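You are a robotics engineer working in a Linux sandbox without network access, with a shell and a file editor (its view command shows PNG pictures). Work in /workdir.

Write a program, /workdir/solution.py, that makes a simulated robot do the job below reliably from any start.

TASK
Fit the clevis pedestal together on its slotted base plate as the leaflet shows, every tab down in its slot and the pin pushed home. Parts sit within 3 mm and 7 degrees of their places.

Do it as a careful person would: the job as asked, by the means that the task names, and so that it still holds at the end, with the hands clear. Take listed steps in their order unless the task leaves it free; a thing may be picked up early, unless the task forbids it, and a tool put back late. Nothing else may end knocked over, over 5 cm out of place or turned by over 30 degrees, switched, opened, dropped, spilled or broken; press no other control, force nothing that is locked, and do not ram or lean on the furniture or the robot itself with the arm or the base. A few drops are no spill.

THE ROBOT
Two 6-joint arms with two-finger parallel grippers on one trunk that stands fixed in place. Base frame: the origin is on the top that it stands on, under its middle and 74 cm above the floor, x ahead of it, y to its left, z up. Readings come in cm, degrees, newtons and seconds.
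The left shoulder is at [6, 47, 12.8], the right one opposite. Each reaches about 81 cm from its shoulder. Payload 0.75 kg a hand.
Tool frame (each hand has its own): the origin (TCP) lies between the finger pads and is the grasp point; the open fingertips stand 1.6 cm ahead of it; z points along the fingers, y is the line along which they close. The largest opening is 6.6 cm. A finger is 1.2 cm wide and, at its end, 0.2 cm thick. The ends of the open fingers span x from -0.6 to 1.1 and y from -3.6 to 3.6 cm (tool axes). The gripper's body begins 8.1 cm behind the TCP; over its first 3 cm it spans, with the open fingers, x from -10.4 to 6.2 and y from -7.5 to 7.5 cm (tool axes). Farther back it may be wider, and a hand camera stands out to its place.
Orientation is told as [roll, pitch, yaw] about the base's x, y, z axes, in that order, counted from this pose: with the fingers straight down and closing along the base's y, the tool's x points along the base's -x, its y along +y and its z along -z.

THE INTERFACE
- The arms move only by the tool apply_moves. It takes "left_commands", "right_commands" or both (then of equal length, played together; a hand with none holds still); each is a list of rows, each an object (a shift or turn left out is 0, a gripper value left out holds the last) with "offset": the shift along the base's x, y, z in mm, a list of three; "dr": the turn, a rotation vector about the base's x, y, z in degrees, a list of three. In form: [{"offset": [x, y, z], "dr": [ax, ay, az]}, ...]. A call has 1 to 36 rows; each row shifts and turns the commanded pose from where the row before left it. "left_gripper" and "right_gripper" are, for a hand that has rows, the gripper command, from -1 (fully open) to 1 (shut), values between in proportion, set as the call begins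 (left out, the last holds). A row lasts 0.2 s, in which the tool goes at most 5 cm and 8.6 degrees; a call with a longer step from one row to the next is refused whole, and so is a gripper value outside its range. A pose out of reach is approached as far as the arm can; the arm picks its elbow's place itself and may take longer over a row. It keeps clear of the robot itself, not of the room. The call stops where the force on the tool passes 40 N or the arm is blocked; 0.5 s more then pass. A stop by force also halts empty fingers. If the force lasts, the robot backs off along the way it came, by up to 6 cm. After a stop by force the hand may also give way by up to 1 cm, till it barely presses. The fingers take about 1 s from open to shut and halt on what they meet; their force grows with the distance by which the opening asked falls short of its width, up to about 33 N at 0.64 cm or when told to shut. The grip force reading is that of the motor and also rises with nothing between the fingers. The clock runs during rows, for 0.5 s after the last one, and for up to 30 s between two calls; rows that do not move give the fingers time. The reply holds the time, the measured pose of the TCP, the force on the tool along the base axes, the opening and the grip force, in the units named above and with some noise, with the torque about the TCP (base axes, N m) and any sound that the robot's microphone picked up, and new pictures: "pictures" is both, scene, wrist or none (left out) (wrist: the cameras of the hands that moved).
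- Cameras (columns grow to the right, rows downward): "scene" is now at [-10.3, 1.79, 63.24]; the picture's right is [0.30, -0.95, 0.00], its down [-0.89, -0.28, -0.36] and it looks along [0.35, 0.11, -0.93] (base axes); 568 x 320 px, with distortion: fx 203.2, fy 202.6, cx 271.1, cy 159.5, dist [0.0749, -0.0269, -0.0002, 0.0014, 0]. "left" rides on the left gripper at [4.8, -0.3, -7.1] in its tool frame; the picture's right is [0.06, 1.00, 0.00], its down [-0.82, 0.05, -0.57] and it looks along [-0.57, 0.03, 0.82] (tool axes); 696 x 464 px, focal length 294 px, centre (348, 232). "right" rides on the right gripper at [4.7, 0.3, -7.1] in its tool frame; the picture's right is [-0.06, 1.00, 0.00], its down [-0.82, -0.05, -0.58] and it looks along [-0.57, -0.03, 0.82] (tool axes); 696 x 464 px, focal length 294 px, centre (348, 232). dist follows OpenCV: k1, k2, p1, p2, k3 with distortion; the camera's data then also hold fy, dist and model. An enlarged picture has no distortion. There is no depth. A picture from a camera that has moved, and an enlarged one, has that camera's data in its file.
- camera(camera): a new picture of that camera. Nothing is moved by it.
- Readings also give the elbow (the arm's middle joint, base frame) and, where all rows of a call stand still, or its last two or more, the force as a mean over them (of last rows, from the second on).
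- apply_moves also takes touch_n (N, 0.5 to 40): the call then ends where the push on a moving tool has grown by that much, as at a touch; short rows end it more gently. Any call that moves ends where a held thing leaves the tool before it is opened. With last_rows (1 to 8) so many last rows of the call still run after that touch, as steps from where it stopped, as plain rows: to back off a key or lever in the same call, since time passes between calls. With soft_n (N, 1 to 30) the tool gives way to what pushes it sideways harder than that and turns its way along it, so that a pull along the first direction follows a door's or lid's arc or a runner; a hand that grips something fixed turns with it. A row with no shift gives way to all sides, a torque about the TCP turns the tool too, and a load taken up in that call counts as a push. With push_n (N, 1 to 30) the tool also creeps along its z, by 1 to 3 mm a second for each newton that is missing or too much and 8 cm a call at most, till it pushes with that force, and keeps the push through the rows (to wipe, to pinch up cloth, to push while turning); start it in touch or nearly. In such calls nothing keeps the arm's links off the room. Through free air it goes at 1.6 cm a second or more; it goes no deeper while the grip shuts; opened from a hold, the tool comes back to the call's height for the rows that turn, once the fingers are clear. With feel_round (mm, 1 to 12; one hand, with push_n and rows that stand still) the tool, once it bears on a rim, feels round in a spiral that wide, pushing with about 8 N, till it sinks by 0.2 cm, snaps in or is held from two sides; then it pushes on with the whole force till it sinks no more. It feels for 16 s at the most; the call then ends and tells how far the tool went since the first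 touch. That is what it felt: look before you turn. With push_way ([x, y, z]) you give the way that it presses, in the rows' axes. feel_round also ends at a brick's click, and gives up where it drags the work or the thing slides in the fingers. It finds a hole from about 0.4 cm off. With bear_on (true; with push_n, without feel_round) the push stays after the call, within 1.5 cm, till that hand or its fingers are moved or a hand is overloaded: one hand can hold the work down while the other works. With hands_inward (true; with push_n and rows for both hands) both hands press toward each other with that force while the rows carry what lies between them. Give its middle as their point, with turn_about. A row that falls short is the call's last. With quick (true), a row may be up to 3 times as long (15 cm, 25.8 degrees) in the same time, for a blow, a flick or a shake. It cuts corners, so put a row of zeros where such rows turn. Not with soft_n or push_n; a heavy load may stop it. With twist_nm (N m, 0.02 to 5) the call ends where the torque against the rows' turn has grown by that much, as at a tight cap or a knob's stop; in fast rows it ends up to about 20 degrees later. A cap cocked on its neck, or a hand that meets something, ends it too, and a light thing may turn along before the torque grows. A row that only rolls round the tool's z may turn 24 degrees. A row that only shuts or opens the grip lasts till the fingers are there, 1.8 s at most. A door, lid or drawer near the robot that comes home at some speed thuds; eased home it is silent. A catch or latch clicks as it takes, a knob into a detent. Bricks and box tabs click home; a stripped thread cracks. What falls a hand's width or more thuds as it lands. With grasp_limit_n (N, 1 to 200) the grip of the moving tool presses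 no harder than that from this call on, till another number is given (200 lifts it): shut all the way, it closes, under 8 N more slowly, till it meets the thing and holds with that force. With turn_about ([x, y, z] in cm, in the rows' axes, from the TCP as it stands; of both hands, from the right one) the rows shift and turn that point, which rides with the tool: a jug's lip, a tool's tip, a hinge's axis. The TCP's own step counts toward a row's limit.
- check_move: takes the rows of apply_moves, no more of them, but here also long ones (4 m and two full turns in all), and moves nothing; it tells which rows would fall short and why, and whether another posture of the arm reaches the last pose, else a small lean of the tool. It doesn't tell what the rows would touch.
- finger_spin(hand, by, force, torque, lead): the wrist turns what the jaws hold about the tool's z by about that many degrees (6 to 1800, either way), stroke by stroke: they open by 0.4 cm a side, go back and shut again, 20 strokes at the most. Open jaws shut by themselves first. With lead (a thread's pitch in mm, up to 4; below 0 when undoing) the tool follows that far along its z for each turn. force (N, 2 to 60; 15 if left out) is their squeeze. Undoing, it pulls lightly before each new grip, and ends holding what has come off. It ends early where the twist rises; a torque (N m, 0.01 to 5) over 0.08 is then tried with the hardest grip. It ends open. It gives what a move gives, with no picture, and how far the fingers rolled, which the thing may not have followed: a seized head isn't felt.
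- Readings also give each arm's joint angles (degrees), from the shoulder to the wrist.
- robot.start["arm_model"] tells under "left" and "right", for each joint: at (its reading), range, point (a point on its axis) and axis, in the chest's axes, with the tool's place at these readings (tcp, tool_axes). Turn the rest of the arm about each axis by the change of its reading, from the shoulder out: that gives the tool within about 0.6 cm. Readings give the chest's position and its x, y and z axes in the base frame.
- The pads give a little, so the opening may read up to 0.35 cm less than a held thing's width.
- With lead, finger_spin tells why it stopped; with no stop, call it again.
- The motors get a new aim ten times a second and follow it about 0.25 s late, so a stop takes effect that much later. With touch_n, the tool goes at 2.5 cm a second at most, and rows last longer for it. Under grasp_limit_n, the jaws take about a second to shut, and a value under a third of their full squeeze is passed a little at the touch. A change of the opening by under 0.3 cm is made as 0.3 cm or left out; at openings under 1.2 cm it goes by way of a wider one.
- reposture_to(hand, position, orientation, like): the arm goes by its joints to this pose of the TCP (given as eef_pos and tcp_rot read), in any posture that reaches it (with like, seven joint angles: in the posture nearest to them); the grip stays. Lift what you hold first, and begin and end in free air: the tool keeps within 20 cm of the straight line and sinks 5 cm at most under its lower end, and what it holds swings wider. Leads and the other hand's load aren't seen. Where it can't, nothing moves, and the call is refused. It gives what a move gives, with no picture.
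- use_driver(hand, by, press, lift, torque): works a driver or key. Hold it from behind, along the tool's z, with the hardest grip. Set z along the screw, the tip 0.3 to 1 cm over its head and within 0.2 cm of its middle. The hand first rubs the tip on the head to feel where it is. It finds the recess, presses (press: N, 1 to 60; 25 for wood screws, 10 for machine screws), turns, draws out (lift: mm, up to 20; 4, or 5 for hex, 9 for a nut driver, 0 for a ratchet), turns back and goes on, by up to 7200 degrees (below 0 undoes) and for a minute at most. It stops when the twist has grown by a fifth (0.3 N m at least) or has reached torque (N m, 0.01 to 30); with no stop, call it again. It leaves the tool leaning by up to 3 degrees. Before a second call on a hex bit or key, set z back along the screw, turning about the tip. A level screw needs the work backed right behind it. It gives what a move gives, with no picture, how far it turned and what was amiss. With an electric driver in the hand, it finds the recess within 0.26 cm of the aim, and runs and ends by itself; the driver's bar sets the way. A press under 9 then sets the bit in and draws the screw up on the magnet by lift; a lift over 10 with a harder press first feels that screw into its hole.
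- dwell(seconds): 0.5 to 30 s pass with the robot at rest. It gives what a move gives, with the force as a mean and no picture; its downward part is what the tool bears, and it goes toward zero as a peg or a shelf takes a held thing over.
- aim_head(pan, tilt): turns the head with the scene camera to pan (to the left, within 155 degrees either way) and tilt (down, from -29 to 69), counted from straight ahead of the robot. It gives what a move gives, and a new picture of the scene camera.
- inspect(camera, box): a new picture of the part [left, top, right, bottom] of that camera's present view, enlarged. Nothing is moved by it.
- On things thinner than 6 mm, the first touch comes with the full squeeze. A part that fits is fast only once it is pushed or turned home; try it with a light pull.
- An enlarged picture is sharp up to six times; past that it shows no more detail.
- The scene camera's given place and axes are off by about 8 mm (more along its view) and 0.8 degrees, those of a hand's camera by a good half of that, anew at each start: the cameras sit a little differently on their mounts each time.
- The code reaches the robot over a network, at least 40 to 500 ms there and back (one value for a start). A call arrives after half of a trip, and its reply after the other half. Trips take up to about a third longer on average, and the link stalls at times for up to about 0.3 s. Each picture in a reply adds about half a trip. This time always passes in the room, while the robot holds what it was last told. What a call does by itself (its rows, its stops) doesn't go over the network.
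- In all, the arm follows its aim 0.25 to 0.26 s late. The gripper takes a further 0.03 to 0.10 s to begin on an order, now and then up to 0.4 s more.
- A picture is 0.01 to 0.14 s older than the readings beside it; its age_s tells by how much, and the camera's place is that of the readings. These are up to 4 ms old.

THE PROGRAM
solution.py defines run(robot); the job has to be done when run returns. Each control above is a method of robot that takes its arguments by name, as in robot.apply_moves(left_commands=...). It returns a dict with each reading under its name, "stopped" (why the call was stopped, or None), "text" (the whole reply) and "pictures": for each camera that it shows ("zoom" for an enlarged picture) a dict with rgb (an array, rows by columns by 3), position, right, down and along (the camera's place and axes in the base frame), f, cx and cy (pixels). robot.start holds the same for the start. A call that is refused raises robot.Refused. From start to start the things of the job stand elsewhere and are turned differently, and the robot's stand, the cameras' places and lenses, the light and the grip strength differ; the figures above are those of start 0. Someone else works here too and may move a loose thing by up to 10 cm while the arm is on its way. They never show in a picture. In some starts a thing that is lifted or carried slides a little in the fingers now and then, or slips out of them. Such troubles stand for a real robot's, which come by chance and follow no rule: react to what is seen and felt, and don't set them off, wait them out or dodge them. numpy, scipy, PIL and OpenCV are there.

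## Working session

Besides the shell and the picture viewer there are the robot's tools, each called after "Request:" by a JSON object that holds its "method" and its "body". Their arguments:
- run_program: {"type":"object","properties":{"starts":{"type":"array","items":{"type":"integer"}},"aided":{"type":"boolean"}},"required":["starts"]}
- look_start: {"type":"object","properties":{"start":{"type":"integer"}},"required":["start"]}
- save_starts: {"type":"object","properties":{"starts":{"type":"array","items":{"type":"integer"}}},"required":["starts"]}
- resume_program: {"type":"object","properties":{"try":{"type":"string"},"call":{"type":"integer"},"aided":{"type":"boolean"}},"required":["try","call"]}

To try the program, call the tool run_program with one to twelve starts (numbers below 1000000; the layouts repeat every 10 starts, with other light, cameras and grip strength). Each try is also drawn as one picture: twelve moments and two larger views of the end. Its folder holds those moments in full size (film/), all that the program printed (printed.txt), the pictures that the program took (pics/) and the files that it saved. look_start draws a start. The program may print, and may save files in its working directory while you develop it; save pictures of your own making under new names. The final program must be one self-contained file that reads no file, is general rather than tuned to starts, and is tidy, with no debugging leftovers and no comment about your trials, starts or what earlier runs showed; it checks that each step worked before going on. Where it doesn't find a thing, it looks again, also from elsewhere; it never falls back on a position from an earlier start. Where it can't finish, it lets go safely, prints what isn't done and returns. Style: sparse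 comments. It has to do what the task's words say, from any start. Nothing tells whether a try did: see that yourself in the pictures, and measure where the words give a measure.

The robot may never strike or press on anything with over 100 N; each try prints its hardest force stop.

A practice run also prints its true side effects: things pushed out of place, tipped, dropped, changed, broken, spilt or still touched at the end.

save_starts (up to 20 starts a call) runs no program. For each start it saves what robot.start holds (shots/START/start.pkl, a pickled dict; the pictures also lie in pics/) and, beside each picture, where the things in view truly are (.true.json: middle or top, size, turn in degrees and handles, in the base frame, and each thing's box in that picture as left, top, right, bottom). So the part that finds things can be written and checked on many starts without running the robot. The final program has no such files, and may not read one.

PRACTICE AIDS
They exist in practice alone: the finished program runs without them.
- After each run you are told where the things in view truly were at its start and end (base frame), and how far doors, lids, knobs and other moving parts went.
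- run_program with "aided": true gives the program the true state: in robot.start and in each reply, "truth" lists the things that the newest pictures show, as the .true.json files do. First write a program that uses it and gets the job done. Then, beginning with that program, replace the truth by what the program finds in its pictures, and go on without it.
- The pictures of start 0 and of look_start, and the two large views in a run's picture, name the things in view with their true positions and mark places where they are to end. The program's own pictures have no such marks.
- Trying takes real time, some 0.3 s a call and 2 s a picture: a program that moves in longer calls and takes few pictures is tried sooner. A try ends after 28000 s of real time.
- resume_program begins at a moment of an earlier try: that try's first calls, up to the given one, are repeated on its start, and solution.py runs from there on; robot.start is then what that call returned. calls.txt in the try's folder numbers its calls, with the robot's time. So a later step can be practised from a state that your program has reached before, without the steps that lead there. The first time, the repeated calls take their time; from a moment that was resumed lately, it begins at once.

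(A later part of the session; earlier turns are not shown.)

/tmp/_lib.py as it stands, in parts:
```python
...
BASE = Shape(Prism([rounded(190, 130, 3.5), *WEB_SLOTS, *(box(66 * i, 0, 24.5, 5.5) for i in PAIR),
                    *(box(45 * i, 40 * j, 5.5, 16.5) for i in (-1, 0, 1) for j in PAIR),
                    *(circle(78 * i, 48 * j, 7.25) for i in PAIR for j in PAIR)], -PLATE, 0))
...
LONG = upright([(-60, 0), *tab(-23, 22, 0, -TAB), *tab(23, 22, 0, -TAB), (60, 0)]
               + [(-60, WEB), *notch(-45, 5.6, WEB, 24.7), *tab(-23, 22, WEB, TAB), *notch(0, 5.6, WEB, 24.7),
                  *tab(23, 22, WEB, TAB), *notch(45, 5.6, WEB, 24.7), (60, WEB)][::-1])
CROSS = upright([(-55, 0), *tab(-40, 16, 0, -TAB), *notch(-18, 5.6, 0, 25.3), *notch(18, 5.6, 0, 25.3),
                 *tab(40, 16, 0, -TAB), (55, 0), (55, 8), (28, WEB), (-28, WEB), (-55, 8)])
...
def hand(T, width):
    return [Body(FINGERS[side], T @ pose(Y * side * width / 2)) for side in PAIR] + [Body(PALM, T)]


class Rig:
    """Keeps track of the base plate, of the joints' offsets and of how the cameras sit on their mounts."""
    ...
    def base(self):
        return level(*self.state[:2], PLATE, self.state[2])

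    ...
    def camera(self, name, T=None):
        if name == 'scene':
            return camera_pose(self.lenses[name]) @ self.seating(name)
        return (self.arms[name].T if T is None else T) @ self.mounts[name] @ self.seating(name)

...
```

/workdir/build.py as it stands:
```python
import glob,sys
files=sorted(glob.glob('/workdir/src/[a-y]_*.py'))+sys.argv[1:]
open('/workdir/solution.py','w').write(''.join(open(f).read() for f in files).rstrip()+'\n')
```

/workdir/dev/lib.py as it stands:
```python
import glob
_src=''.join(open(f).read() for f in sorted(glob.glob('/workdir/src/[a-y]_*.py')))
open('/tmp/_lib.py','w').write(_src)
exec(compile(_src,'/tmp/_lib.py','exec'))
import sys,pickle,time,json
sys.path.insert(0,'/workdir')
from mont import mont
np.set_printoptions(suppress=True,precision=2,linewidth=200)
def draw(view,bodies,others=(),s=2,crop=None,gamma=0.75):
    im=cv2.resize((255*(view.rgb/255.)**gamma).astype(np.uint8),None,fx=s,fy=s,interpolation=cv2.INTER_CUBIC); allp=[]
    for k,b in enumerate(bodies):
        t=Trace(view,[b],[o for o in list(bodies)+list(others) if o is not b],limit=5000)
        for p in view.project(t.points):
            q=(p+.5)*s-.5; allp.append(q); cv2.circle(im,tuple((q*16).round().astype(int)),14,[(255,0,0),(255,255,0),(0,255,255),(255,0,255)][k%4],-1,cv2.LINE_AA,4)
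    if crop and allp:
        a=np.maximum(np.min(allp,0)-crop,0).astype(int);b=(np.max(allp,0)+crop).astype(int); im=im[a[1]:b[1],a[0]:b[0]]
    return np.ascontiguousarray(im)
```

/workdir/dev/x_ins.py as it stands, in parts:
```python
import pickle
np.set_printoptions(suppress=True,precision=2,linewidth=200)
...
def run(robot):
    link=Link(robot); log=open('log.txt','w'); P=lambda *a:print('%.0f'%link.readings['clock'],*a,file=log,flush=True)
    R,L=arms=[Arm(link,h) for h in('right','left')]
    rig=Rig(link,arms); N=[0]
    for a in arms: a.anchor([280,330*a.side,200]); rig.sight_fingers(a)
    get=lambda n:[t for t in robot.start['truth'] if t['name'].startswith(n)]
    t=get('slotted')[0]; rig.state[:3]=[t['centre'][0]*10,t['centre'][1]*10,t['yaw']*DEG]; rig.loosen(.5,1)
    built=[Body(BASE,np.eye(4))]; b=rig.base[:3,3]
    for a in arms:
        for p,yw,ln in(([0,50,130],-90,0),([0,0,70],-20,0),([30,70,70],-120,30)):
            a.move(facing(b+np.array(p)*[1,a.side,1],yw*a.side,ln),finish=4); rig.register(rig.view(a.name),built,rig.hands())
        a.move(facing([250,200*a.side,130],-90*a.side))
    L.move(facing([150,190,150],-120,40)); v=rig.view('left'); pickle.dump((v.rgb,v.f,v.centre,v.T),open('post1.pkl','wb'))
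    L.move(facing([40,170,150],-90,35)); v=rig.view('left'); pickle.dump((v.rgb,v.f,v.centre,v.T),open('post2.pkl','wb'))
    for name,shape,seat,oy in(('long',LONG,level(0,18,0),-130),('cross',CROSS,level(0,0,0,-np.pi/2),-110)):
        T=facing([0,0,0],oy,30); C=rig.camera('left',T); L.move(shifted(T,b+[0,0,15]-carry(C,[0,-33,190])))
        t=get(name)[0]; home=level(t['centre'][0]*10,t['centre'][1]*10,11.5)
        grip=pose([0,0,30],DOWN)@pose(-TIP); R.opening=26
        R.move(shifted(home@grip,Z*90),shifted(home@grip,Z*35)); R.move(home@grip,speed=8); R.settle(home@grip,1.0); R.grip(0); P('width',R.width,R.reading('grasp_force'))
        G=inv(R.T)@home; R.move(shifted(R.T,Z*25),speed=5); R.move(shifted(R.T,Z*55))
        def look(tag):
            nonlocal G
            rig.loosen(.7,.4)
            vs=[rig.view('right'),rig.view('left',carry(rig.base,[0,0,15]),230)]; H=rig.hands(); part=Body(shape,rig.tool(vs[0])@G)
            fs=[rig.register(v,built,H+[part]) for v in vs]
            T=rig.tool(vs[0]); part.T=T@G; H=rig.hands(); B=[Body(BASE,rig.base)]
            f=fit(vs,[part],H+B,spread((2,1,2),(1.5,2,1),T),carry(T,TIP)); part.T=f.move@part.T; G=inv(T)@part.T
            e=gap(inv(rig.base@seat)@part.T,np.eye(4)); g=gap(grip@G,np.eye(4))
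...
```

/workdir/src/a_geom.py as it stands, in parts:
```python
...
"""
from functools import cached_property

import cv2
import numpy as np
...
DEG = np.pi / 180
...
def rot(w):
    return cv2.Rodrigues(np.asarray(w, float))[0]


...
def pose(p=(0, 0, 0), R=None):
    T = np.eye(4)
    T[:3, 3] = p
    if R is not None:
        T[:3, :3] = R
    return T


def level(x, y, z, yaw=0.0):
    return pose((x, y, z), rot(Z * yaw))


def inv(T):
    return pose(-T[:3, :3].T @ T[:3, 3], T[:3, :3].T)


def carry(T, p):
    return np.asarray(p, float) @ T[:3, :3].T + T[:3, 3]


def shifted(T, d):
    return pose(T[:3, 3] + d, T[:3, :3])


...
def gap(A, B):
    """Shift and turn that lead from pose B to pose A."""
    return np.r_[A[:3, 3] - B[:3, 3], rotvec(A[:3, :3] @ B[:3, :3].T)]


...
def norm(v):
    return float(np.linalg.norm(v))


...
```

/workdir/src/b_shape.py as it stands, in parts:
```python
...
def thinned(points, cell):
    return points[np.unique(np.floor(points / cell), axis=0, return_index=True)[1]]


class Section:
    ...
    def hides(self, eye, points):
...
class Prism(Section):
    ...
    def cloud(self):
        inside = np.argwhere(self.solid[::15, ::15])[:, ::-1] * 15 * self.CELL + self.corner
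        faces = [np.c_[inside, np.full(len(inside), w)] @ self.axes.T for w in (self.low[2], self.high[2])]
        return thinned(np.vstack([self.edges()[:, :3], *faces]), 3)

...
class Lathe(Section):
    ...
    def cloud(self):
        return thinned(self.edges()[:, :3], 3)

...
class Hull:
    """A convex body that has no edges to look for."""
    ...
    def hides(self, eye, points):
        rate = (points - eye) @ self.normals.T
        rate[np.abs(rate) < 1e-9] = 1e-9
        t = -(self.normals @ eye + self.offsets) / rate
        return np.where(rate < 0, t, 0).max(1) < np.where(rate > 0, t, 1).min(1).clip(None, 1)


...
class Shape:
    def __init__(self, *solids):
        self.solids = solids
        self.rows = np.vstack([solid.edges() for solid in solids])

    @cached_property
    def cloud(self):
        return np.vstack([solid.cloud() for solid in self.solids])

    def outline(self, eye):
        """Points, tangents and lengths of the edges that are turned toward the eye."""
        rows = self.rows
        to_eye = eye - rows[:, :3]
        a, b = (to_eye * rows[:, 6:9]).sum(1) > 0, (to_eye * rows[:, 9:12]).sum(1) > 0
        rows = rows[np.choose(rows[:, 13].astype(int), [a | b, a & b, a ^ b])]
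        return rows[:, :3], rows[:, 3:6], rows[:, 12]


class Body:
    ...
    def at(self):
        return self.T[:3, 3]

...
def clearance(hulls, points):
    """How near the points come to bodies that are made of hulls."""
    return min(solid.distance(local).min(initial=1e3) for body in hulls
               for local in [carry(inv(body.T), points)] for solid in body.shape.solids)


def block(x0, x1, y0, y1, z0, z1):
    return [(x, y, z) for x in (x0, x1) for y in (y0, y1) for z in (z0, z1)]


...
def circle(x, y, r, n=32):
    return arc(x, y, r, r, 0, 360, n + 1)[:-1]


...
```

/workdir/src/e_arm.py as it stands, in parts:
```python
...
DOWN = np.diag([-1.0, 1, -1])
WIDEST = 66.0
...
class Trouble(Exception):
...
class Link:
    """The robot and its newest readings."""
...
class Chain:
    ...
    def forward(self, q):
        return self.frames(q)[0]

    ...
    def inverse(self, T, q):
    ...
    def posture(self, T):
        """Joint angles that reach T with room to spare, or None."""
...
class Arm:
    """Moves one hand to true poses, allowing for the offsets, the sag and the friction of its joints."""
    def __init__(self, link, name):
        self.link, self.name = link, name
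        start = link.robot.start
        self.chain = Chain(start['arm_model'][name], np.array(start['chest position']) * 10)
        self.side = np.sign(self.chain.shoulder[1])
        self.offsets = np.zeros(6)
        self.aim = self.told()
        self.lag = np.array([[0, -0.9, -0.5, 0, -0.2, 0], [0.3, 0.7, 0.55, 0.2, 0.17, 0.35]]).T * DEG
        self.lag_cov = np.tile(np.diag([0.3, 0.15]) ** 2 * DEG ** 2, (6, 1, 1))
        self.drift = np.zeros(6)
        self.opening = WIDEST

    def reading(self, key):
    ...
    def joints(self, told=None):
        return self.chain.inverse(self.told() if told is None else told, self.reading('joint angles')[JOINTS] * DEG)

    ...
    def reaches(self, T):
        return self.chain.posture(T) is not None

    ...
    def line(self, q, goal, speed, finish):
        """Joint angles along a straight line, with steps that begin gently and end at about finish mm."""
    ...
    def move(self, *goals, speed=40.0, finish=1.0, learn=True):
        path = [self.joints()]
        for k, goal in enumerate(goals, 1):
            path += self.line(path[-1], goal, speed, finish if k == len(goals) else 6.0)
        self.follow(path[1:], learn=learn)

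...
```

View /workdir/pics/m.png

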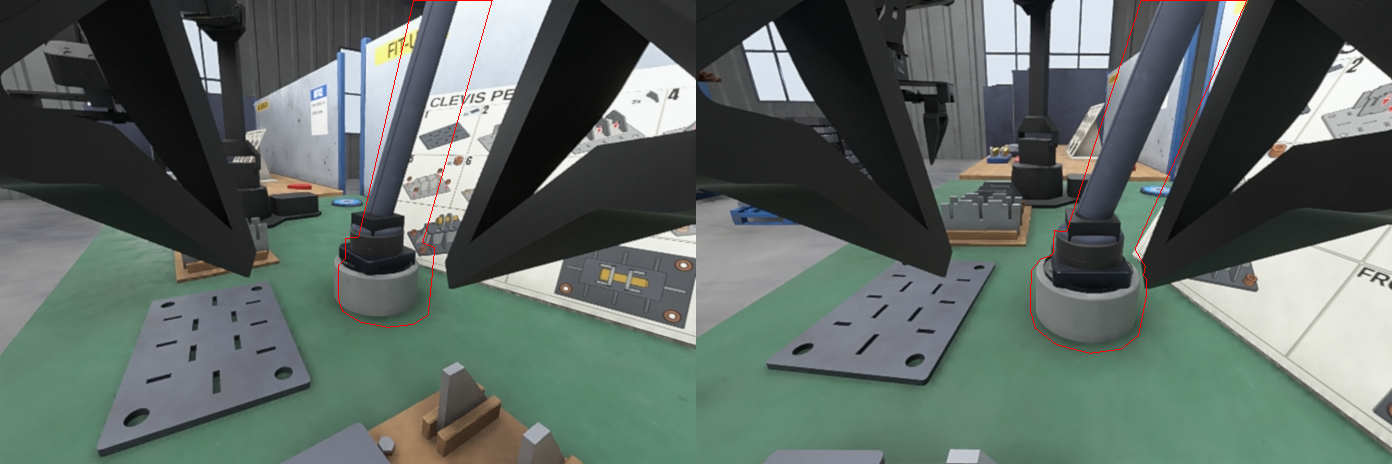

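```bash
cd /workdir && cat > src/g_bench.py <<'E'
# ---------------------------------------------------------------- moving about the bench


def facing(p, yaw, lean=0.0):
    """A tool pose whose camera looks along the yaw, with the fingers leaning that way; in degrees."""
    return pose(p, rot(Z * yaw * DEG) @ rot(-Y * lean * DEG) @ DOWN)


def pillar(x, y, r, top):
    return Hull([(a, b, z) for a, b in circle(x, y, r, 12) for z in (0, top)])


class Bench:
    """What stands where, and how the hands get about without touching it."""

    def __init__(self, robot):
        self.link = Link(robot)
        self.arms = [Arm(self.link, name) for name in ('left', 'right')]
        self.rig = Rig(self.link, self.arms)
        self.built = [Body(BASE, np.eye(4))]
        self.loose, self.stands = [], []
        mast = Hull(block(-22, 22, -22, 22, 100, 101) + block(-122, -78, -22, 22, 600, 601))
        feet = [pillar(*arm.chain.shoulder[:2], r, top) for arm in self.arms for r, top in ((100, 20), (58, 170))]
        self.trunk = Body(Shape(pillar(0, 0, 50, 52), Hull(block(-36, 36, -36, 36, 52, 105)), mast, *feet), np.eye(4))

    def other(self, arm):
        return self.arms[arm is self.arms[0]]

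    def assembly(self):
        return [Body(body.shape, self.rig.base @ body.T) for body in self.built]

    def things(self):
        return self.assembly() + self.loose + self.stands

    def obstacles(self, *but):
        return np.vstack([body.cloud for body in self.things() + [self.trunk] if body not in but])

    @staticmethod
    def bulk(arm, T, width=None):
        """The hand and its load as hulls."""
        load = [Body(arm.load.shape.envelope, T @ arm.hold)] if arm.load else []
        return hand(T, max(arm.width, arm.opening) if width is None else width) + load

    @staticmethod
    def room(hulls, points):
        """The hulls' distance from the points, from the table and from the leaflet behind the trunk."""
        corners = np.vstack([carry(body.T, solid.hull.points) for body in hulls for solid in body.shape.solids])
        low, high = corners.min(0), corners.max(0)
        near = points[((points > low - 40) & (points < high + 40)).all(1)]
        return min(clearance(hulls, near), low[2], low[0] + 85, 40)

    @staticmethod
    def apart(hulls, others):
        return clearance(hulls, np.vstack([body.cloud for body in others]))

    @staticmethod
    def between(arm, start, goal):
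        q = arm.chain.posture(start)
        q = arm.chain.inverse(start, arm.joints()) if q is None else q
        return [start] + [arm.chain.forward(q + arm.offsets) for q in arm.line(q - arm.offsets, goal, 25, 25)]

    def route(self, arm, start, goal, margin=14):
        """The lowest way up, across and down that is clear of the things on the table."""
        points = self.obstacles(arm.load, self.other(arm).load)
        for height in min(start[2, 3], goal[2, 3]) + np.arange(0, 220, 12):
            a, b = (shifted(T, Z * max(0, height - T[2, 3])) for T in (start, goal))
            if all(self.room(self.bulk(arm, T), points) > margin for T in self.between(arm, a, b)):
                return [a] * (a[2, 3] > start[2, 3]).item() + [b] * (b[2, 3] > goal[2, 3]).item() + [goal]
        raise Trouble(f'no clear way for the {arm.name} hand')

    def crosses(self, arm, way):
        other = self.other(arm)
        standing = self.bulk(other, other.T)
        now = self.apart(self.bulk(arm, arm.T), standing)
        return any(self.apart(self.bulk(arm, T), standing) < min(12, now - 1)
                   for a, b in zip([arm.T] + way, way) for T in self.between(arm, a, b))

    def travel(self, arm, goal, finish=2.0):
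        way = self.route(arm, arm.T, goal)
        if self.crosses(arm, way):
            other = self.other(arm)
            other.move(*self.route(other, other.T, self.rest(other)), finish=6)
        arm.move(*way, speed=28 if arm.load else 42, finish=finish)

    @staticmethod
    def rest(arm):
        return facing((300, 300 * arm.side, 190), -40 * arm.side)

    def lookout(self, arm, body, poses, width):
        """A pose from which this hand sees the body well and is clear of the other hand at all those poses."""
        points, target = self.obstacles(self.other(arm).load), body.cloud.mean(0)
        busy = thinned(np.vstack([piece.cloud for T in poses for piece in hand(T, width)] + [body.cloud]), 8)
        cover = self.assembly() + hand(poses[0], width) + [self.trunk] + [p for p in self.loose if p.at[2] < 60]
        mount, now = inv(arm.T) @ self.rig.camera(arm.name), arm.T
        toward = np.arctan2(*(target - arm.chain.shoulder)[1::-1]) / DEG
        best = (0, None)
        for yaw, lean in product(toward + np.arange(-60, 61, 20), (20, 32, 44)):
            for distance in range(170, 330, 25):
                T = facing((0, 0, 0), yaw, lean)
                T = shifted(T, target - carry(T @ mount, np.array([0, -0.2, 1]) * distance))
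                hulls = hand(T, WIDEST)
                if clearance(hulls, busy) > 25 and self.room(hulls, points) > 20 and arm.reaches(T):
                    eye = (T @ mount)[:3, 3]
                    seen = thinned(body.cloud, 5)
                    seen = seen[~np.any([thing.hides(eye, seen) for thing in cover], axis=0)]
                    area = len(thinned(seen @ (T @ mount)[:3, :2], 6))
                    score = area ** 0.5 / (distance + 250 + 0.1 * norm(gap(T, now)[:3]))
                    best = max(best, (score, T), key=lambda option: option[0])
                    break
        if best[1] is None:
            raise Trouble(f'the {arm.name} hand has no place to watch from')
        return best[1]


E
python - <<'E'
p='/workdir/src/b_shape.py'; s=open(p).read()
s=s.replace('''    def outline(self, eye):
''','''    @cached_property
    def envelope(self):
        low, high = self.cloud.min(0), self.cloud.max(0)
        return Shape(Hull(list(product(*zip(low, high)))))

    def outline(self, eye):
'''); open(p,'w').write(s)
p='/workdir/src/a_geom.py'; s=open(p).read()
s=s.replace('import cached_property\n','import cached_property\nfrom itertools import product\n'); open(p,'w').write(s)
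p='/workdir/src/e_arm.py'; s=open(p).read()
s=s.replace('''        self.opening = WIDEST
''','''        self.opening, self.load, self.hold = WIDEST, None, None
'''); open(p,'w').write(s)
p='/workdir/dev/x_ins.py'; s=open(p).read()
s=s.replace("link=Link(robot);","bench=Bench(robot); link=bench.link;").replace("R,L=arms=[Arm(link,h) for h in('right','left')]","L,R=arms=bench.arms").replace("rig=Rig(link,arms)","rig=bench.rig")
s='\n'.join(l for l in s.split('\n') if 'post1' not in l and 'post2' not in l and 'C=rig.camera' not in l)
s=s.replace("R.opening=26\n","""R.opening=26
        S=rig.base@seat@grip; t0=time.time(); T=bench.lookout(L,Body(shape,shifted(rig.base@seat,Z*8)),[shifted(S,Z*z) for z in(8,0,40)]+bench.between(R,shifted(home@grip,Z*80),shifted(S,Z*85)),6); P('lookout',time.time()-t0,T[:3,3],T[:3,2]); bench.travel(L,T)
""").replace("import pickle","import pickle,time")
open(p,'w').write(s)
E
python build.py dev/x_ins.py; cd dev; python - <<'E'
from lib import *
st=pickle.load(open('../shots/4/start.pkl','rb'))
class R: start=st
b=Bench(R); b.rig.state[:3]=[181,-6,84*DEG]; L,R=b.arms
grip=pose([0,0,30],DOWN)@pose([-2.7,0,-16]); home=level(140,-180,11.5)
for shape,seat in((LONG,level(0,18,0)),(CROSS,level(0,0,0,-np.pi/2))):
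  S=b.rig.base@seat@grip; t0=time.time(); T=b.lookout(L,Body(shape,shifted(b.rig.base@seat,Z*8)),[shifted(S,Z*z) for z in(8,0,40)]+b.between(R,shifted(home@grip,Z*80),shifted(S,Z*85)),6); print(time.time()-t0,T[:3,3],T[:3,2])
  w=b.route(L,L.T,T); print([x[:3,3] for x in w],b.crosses(L,w),time.time()-t0)
E
```

```text
1.9021263122558594 [270.    98.73 113.59] [-0.51 -0.47 -0.72]
[array([270.  ,  98.73, 113.59])] False 2.0669941902160645
1.0429790019989014 [190.97 117.45  99.96] [-0.07 -0.69 -0.72]
[array([190.97, 117.45,  99.96])] False 1.172288179397583
```

Request:
{"method": "run_program", "body": {"starts": [4,6], "aided": true}}

```text
start 4: the program crashed; ended at 66 s after 29 calls; force stops 0; side effects: ped long is still touched; picture: runs/013_start4/film.png
truly, at the start (base frame, cm): slotted base plate middle [18.1, -0.6, 0.3], turned 84.0 degrees; long web middle [14.0, -18.0, 3.7], turned -180.0 degrees; end gusset middle [6.0, 17.7, 3.1], turned 180.0 degrees; clevis lug middle [6.0, 26.8, 3.2], turned -180.0 degrees; long web middle [14.0, -22.5, 3.7], turned -180.0 degrees; end gusset middle [6.0, 22.2, 3.1], turned 180.0 degrees; clevis lug middle [6.0, 31.3, 3.2], turned -180.0 degrees; cross web middle [14.0, -27.0, 3.4], turned -180.0 degrees; cross web middle [14.0, -31.5, 3.4], turned -180.0 degrees; cross web middle [14.0, -36.0, 3.4], turned -180.0 degrees; threaded boss middle [29.7, 12.1, 1.0], turned 87.0 degrees; threaded boss middle [30.8, 22.3, 1.0], turned 58.0 degrees; threaded boss middle [24.1, 21.7, 1.0], turned 127.0 degrees; threaded boss middle [25.2, 29.2, 1.0], turned 76.0 degrees; top plate middle [15.0, 21.5, 2.1], turned 90.0 degrees; clevis pin middle [15.0, 34.0, 2.2], turned 90.0 degrees
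truly, at the end (base frame, cm): slotted base plate middle [18.1, -0.6, 0.3], turned 84.0 degrees; long web middle [16.2, -1.0, 3.8], turned -96.0 degrees; end gusset middle [6.0, 17.7, 3.1], turned 180.0 degrees; clevis lug middle [6.0, 26.8, 3.2], turned -180.0 degrees; long web middle [14.0, -22.5, 3.7], turned -180.0 degrees; end gusset middle [6.0, 22.2, 3.1], turned 180.0 degrees; clevis lug middle [6.0, 31.3, 3.2], turned -180.0 degrees; cross web middle [14.0, -27.0, 3.4], turned -180.0 degrees; cross web middle [14.0, -31.5, 3.4], turned -180.0 degrees; cross web middle [14.0, -36.0, 3.4], turned -180.0 degrees; threaded boss middle [30.8, 22.3, 1.0], turned 58.0 degrees; threaded boss middle [24.1, 21.7, 1.0], turned 127.0 degrees; threaded boss middle [25.2, 29.2, 1.0], turned 76.0 degrees; top plate middle [15.0, 21.5, 2.1], turned 90.0 degrees; clevis pin middle [15.0, 34.0, 2.2], turned 90.0 degrees; leaflet middle [-23.5, 4.9, 13.3], turned 106.0 degrees
Traceback (most recent call last):
  File "solution.py", line 1034, in run
    R.move(at(0,85),at(0,10),speed=25); look('first')
                                        ~~~~^^^^^^^^^
  File "solution.py", line 1028, in look
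    P(tag,'sh',np.array([x.share if x else 0 for x in fs]+f.shares),'part',e[:3],e[3:]/DEG,'G',g[:3],g[3:]/DEG,'base',rig.state[:3]/[1,1,DEG])
                        ~~~~~~~~~~~~~~~~~~~~~~~~~~~~~~~~~^~~~~~~~~
TypeError: can only concatenate list (not "tuple") to list

start 6: the program crashed; ended at 270 s after 203 calls; force stops 0; side effects: none; picture: runs/013_start6/film.png
truly, at the start (base frame, cm): slotted base plate middle [16.2, -2.0, 0.3], turned 96.0 degrees; long web middle [19.0, -18.0, 3.7], turned -180.0 degrees; end gusset middle [11.0, 17.7, 3.1], turned 180.0 degrees; clevis lug middle [11.0, 26.8, 3.2], turned -180.0 degrees; long web middle [19.0, -22.5, 3.7], turned -180.0 degrees; end gusset middle [11.0, 22.2, 3.1], turned 180.0 degrees; clevis lug middle [11.0, 31.3, 3.2], turned -180.0 degrees; cross web middle [19.0, -27.0, 3.4], turned -180.0 degrees; cross web middle [19.0, -31.5, 3.4], turned -180.0 degrees; cross web middle [19.0, -36.0, 3.4], turned -180.0 degrees; threaded boss middle [29.0, 12.3, 1.0], turned 107.0 degrees; threaded boss middle [29.8, 18.7, 1.0], turned 68.0 degrees; threaded boss middle [28.1, 26.9, 1.0], turned 76.0 degrees; threaded boss middle [25.1, 41.1, 1.0], turned 122.0 degrees; top plate middle [20.0, 21.5, 2.1], turned 90.0 degrees; clevis pin middle [20.0, 34.0, 2.2], turned 90.0 degrees
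truly, at the end (base frame, cm): slotted base plate middle [15.9, -2.1, 0.3], turned 97.0 degrees; long web middle [32.1, -11.4, 3.1], turned 180.0 degrees; end gusset middle [11.0, 17.7, 3.1], turned 180.0 degrees; clevis lug middle [11.0, 26.8, 3.2], turned -180.0 degrees; long web middle [19.0, -22.3, 3.7], turned -180.0 degrees; end gusset middle [11.0, 22.2, 3.1], turned 180.0 degrees; clevis lug middle [11.0, 31.3, 3.2], turned -180.0 degrees; cross web middle [19.0, -25.9, 2.3], turned 176.0 degrees; cross web middle [19.0, -31.5, 3.4], turned -180.0 degrees; cross web middle [19.0, -36.0, 3.4], turned -180.0 degrees; threaded boss middle [29.0, 12.3, 1.0], turned 107.0 degrees; threaded boss middle [25.1, 41.1, 1.0], turned 122.0 degrees; top plate middle [20.0, 21.5, 2.1], turned 90.0 degrees; clevis pin middle [20.0, 34.0, 2.2], turned 90.0 degrees; leaflet middle [-17.5, 8.9, 13.3], turned 94.0 degrees
Traceback (most recent call last):
  File "solution.py", line 1019, in run
    G=inv(R.T)@home; R.move(shifted(R.T,Z*25),speed=5); R.move(shifted(R.T,Z*55))
                                                        ~~~~~~^^^^^^^^^^^^^^^^^^^
  File "solution.py", line 738, in move
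    self.follow(path[1:], learn=learn)
    ~~~~~~~~~~~^^^^^^^^^^^^^^^^^^^^^^^
  File "solution.py", line 704, in follow
    self.send(aims)
    ~~~~~~~~~^^^^^^
  File "solution.py", line 689, in send
    raise Trouble(stopped)
<run_path>.Trouble: stopped in row 8 (right hand): the held thing left the tool; the commanded pose is now the measured one
```

```bash
cd /workdir && cat runs/013_start4/log.txt | tr -s ' ' | cut -c1-170
```

```text
37 lookout 1.5769290924072266 [267.95 96.3 115.73] [-0.51 -0.47 -0.72]
55 width 4.699999999999999 33.3
```

```bash
cd /workdir && cat runs/013_start6/log.txt | tr -s ' ' | sed 's/ base .*//' | cut -c1-150; tail -12 runs/013_start4/calls.txt; ls runs/013_start4/pics | tail -5; ls runs/013_start6
```

```text
40 lookout 1.5280041694641113 [260.57 83.65 113.97] [-0.53 -0.44 -0.72]
54 width 4.699999999999999 33.4
66 first sh [0. 0.85 0.84] part [ 8.72 -0.13 6.35] [-0.34 -1.32 -1.51] G [9.86 4.85 0.27] [ 0.53 -1.73 -1.83]
71 peck0 hover sh [0. 0.88 0.77] part [ 0.61 -1.44 11. ] [ 0.13 -0.18 -0.21] G [9.92 4.91 0.71] [ 0.58 -1.8 -1.8 ]
74 landed [-0.72 -0.85 5.36 -0.14 -0.11 -0.37] [-0.43 -0.8 5.38 -0.04 -0.21 -0.48] [0.2 1.4 2. ]
74 end sh [0. 0.88 0.81] part [-0.51 -1.23 5.51] [ 0.02 -0.19 -0.61] G [9.83 5.02 0.61] [ 0.66 -1.79 -1.93]
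78 peck0 hover sh [0. 0.88 0.78] part [-0.29 -0.5 9.71] [-0.23 -0.1 -0.05] G [9.93 4.52 0.83] [ 0.39 -1.83 -1.96]
81 landed [ 0.19 0.03 4.09 -0.24 -0.15 0.07] [ 0.18 0.04 3.39 -0.24 -0.15 0.17] [-0.9 2.3 -1.6]
81 end sh [0. 0.88 0.8 ] part [-0.14 -0.22 3.59] [-0.16 -0.07 0.09] G [9.76 4.83 0.52] [ 0.53 -1.81 -1.97]
86 peck0 hover sh [0. 0.87 0.8 ] part [-0.01 -0.79 9.22] [-0.26 -0.02 0.17] G [10.03 4.66 0.41] [ 0.48 -1.82 -1.98]
89 landed [-0.28 -0.18 4.56 -0.06 -0.02 -0.05] [-0.3 -0.56 4.56 -0.16 -0.03 -0.04] [-0.7 0.3 0.9]
89 end sh [0. 0.88 0.8 ] part [-0.64 -0.79 4.79] [-0.08 -0.01 -0.08] G [10.04 4.87 0.48] [ 0.57 -1.8 -1.96]
94 peck0 hover sh [0. 0.88 0.79] part [-0.97 -0.07 9.13] [-0.14 0.17 0.41] G [10.19 4.66 0.7 ] [ 0.44 -1.83 -1.98]
97 landed [-0.21 0.01 4.65 0.11 0.06 0.05] [ 0.12 0.46 4.37 0.21 -0.03 -0.05] [-0.5 1.4 -0.4]
97 end sh [0. 0.87 0.81] part [-0.05 -0.17 4.36] [ 0.32 -0.13 -0.15] G [10.06 4.59 0.62] [ 0.57 -1.92 -2.04]
100 peck0 hover sh [0. 0.88 0.79] part [-0.32 0.03 9.01] [ 0.12 -0.07 -0.2 ] G [10.34 4.53 0.73] [ 0.44 -1.92 -1.99]
103 landed [ 0.13 0.11 4.7 -0.18 -0.43 0.05] [ 0.31 -0.18 3.19 -0.28 -0.43 0.15] [-0.2 1.7 -0.5]
103 end sh [0. 0.88 0.82] part [-0.13 -0.45 3.2 ] [-0.23 -0.44 0.04] G [10.04 4.51 0.76] [ 0.55 -1.87 -2.04]
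108 drag0 hover sh [0. 0.87 0.81] part [-0.36 -1.49 8.09] [-0.06 0.1 0.16] G [9.93 4.53 0.35] [ 0.54 -1.91 -2.02]
111 landed [ 0.26 -0.17 4.28 0.1 0.18 0.01] [ 0.06 -0.15 4.08 0.1 0.18 0.01] [-0.5 0.9 -0.4]
112 drag 1 [-0.07 0.35 3.97 0.09 0.28 -0.09] [ 0.9 -0.2 -1.6]
113 drag 2 [-0.18 0.27 3.67 0.09 0.28 0.01] [ 2.2 0.1 -0.6]
115 drag 3 [-0.26 0.47 3.57 0.09 0.28 0.01] [ 3.3 -0.7 -0.1]
116 drag 4 [-0.24 0.67 3.47 0.09 0.28 0.01] [ 3.5 -2.4 0. ]
116 end sh [0. 0.88 0.81] part [-0.09 0.02 3.75] [-0.57 0.34 -0.1 ] G [10.45 4.07 0.4 ] [-0.08 -1.86 -2.12]
120 drag0 hover sh [0. 0.88 0.81] part [-0.67 -1.46 9.08] [ 0.27 -0.04 0.08] G [9.87 4.41 0.34] [ 0.29 -1.85 -2.08]
123 landed [ 0.25 -0.11 4.24 0.17 -0.15 0.04] [-0.18 0.32 3.43 0.16 -0.05 0.04] [ 1.3 2.2 -0.8]
123 end sh [0. 0.87 0.81] part [-0.16 -0.07 3.79] [ 0.3 -0.04 0. ] G [10.1 4.56 0.58] [ 0.44 -1.87 -2.07]
128 drag0 hover sh [0. 0.88 0.8 ] part [-1.41 -1.13 8.64] [ 0.02 0.15 -0.12] G [10.17 4.53 0.55] [ 0.38 -1.91 -2.04]
131 landed [ 0.16 -0.04 3.22 0.34 0.1 -0.03] [ 0.15 -0.14 2.72 0.34 0.1 -0.03] [-0.5 -1.7 -1.6]
131 end sh [0. 0.89 0.82] part [-0.08 -0.57 2.69] [ 0.49 0.1 -0.11] G [10.06 4.71 0.62] [ 0.55 -1.9 -2.13]
137 drag4 hover sh [0. 0.88 0.82] part [-0.28 -0.45 9.23] [-3.98 0.1 -0.04] G [9.67 5.14 0.74] [ 0.62 -1.71 -2.14]
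140 landed [-1.5 -1.12 5.73 -4.22 0.42 0.04] [-1.13 -1.32 5.64 -4.32 0.32 0.04] [-0.6 1.7 3.1]
141 drag 1 [-1.11 -1.31 5.63 -4.42 0.32 -0.06] [ 1.2 -1. 1.5]
142 drag 2 [-0.9 0.98 5.34 -4.32 0.31 0.14] [2.5 0.4 1.3]
143 drag 3 [-0.97 1.47 5.24 -4.22 0.31 0.24] [4.4 1.4 1.7]
145 drag 4 [-1.07 1.48 5.24 -4.22 0.31 0.24] [3.1 0.8 2.2]
146 drag 5 [-1.06 1.58 5.24 -4.22 0.31 0.24] [5.3 1.7 1.5]
147 drag 6 [-1.14 1.79 5.24 -4.22 0.31 0.24] [7.3 1.4 3.1]
147 end sh [0. 0.87 0.81] part [-0.83 1.13 5.27] [-5.3 0.19 -0.23] G [10.08 4.49 0.62] [-0.45 -1.8 -2.63]
152 drag4 hover sh [0. 0.87 0.82] part [-1.5 -1.45 8.62] [-2.9 -0.11 0.34] G [9.85 4.76 0.84] [ 0.38 -1.96 -2.22]
155 landed [ 0.57 -1.12 5.79 -4.25 -0.23 0.14] [ 0.37 -1.1 5.69 -4.25 -0.23 0.14] [-0.2 0.7 1.7]
157 drag 1 [-0.31 -0.02 5.48 -3.95 -0.01 0.04] [ 0.4 -0.2 -0.8]
158 drag 2 [-0.24 0.6 5.08 -4.05 -0.02 0.14] [ 1.1 -0.6 -1. ]
159 drag 3 [ 1.04 1.01 5.41 -4.04 -0.32 0.13] [2.9 0.7 2. ]
160 drag 4 [ 1.05 1.12 5.41 -4.04 -0.32 0.23] [ 4. -0.1 0.3]
162 drag 5 [ 0.89 1.33 5.4 -4.05 -0.22 0.23] [5.5 1.5 2. ]
163 drag 6 [ 0.64 1.86 5.1 -4.05 -0.23 0.33] [5.2 0.2 2.1]
163 end sh [0. 0.87 0.81] part [1.04 1.06 5.28] [-4.96 -0.12 -0.01] G [9.93 4.6 0.59] [-0.49 -1.79 -2.53]
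168 drag4 hover sh [0. 0.88 0.82] part [-0.68 -1.42 7.91] [-3.4 -0.05 0.21] G [9.94 4.82 0.31] [ 0.34 -1.89 -2.2 ]
170 landed [ 0.63 -0.53 4.55 -4.09 -0.05 0.03] [ 0.09 -0.08 4.04 -4.09 0.05 0.03] [ 0.5 0.6 -1.4]
172 drag 1 [-0.07 0.41 3.84 -3.99 0.06 0.03] [ 1. -0.7 -1.4]
173 drag 2 [-0.06 0.5 3.84 -3.99 0.06 -0.07] [ 2.4 -0.1 -0.6]
174 drag 3 [-0.15 0.73 3.74 -3.99 0.05 0.13] [ 3.4 -1.1 -1. ]
175 drag 4 [-0.14 0.83 3.74 -3.99 0.05 0.13] [4.2 0.5 0.1]
176 drag 5 [-0.1 3.45 3.34 -3.6 0.17 0.12] [ 4.6 -0.7 0. ]
176 end sh [0. 0.87 0.8 ] part [0.03 0.2 3.89] [-4.3 0.17 -0.12] G [10.04 3.7 0.37] [-0.27 -1.85 -2.38]
179 drag4 hover sh [0. 0.87 0.81] part [-0.2 -1.54 9.15] [-3.47 -0.12 -0.02] G [9.94 4.38 0.57] [ 0.36 -1.91 -2.19]
182 landed [ 0.68 -1.3 5.35 -3.97 -0.17 0.04] [-0.44 -0.91 5.33 -3.97 0.03 0.05] [ 0.7 -0.1 1.3]
184 drag 1 [-0.76 -0.13 5.43 -3.78 0.14 -0.06] [ 0.4 0.2 -1.1]
185 drag 2 [ 0.49 1. 4.86 -3.77 -0.16 0.13] [2.9 0.6 1.3]
186 drag 3 [ 0.5 1.1 4.86 -3.77 -0.16 0.13] [ 3.5 -0.3 0.9]
187 drag 4 [ 0.41 1.21 4.86 -3.77 -0.16 0.13] [ 3.9 -0.3 0.2]
188 drag 5 [ 0.44 1.54 4.86 -3.77 -0.17 0.43] [6.5 1.3 2.2]
189 drag 6 [ 0.44 1.72 4.96 -3.67 -0.17 0.43] [ 6.9 -0.7 4.3]
189 end sh [0. 0.86 0.78] part [0.53 0.84 4.94] [-4.67 -0.24 0.09] G [10.08 3.93 0.26] [-0.57 -1.93 -2.48]
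196 feel0 hover sh [0. 0.88 0.78] part [ 0.65 -0.97 9.84] [ 0.94 -0.41 0.29] G [10.13 4.11 0.4 ] [ 0.28 -2.15 -2.09]
199 landed [ 0.04 -1.22 5.35 0.04 -0.05 -0.01] [ 0.14 -1.31 5.24 -0.06 -0.06 -0.01] [0. 1.9 1.4]
207 feel [ 0.47 0.03 -0.39 0.22 0.45 -0.22] stopped in row 2 (right hand): it sank and bears again, or is held from two sides; the commanded pose is n
stopped in row 2 (right hand): it sank and bears again, or is held from two sides; the commanded pose is now the measured one
207 end sh [0. 0.88 0.79] part [0.38 0.08 0.05] [ 0.43 -0.01 -0.1 ] G [10.31 4.45 0.62] [ 0.56 -2.62 -1.96]
214 feel0 hover sh [0. 0.87 0.79] part [ 1. -2.04 13.27] [-0.15 -0.26 0.05] G [10.39 4.45 0.62] [ 0.58 -2.58 -1.97]
218 landed [ 0.09 -1.8 5.4 -0.06 -0.19 -0.08] [-0.33 -2.17 5.39 -0.06 -0.09 -0.08] [-1. 2. 3.1]
229 feel [ 1.46 0.05 -0.38 -0.84 -0.91 -0.65] stopped in row 2 (right hand): it sank and bears again, or is held from two sides; the commanded pose is
stopped in row 2 (right hand): it sank and bears again, or is held from two sides; the commanded pose is now the measured one
229 end sh [0. 0.88 0.79] part [ 0.4 -0.05 0.06] [-0.78 -0.02 -0.31] G [9.7 4.67 0.66] [ 0.71 -1.72 -1.64]
247 lookout 1.1965298652648926 [174.2 110.03 99.99] [-0.1 -0.69 -0.72]
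266 width 5.0 32.6
18 37.0 s apply_moves
19 43.3 s apply_moves
20 48.9 s apply_moves
21 51.1 s apply_moves
22 52.1 s apply_moves
23 53.5 s apply_moves
24 54.7 s apply_moves
25 56.7 s apply_moves
26 59.1 s apply_moves
27 65.7 s apply_moves
28 65.7 s camera
29 65.8 s inspect
021_right.png
036_right.json
036_right.png
037_zoom.json
037_zoom.png
calls.txt
film
film.png
log.txt
o000.jpg
o008.jpg
o016.jpg
o024.jpg
pics
printed.txt
solution.py
```

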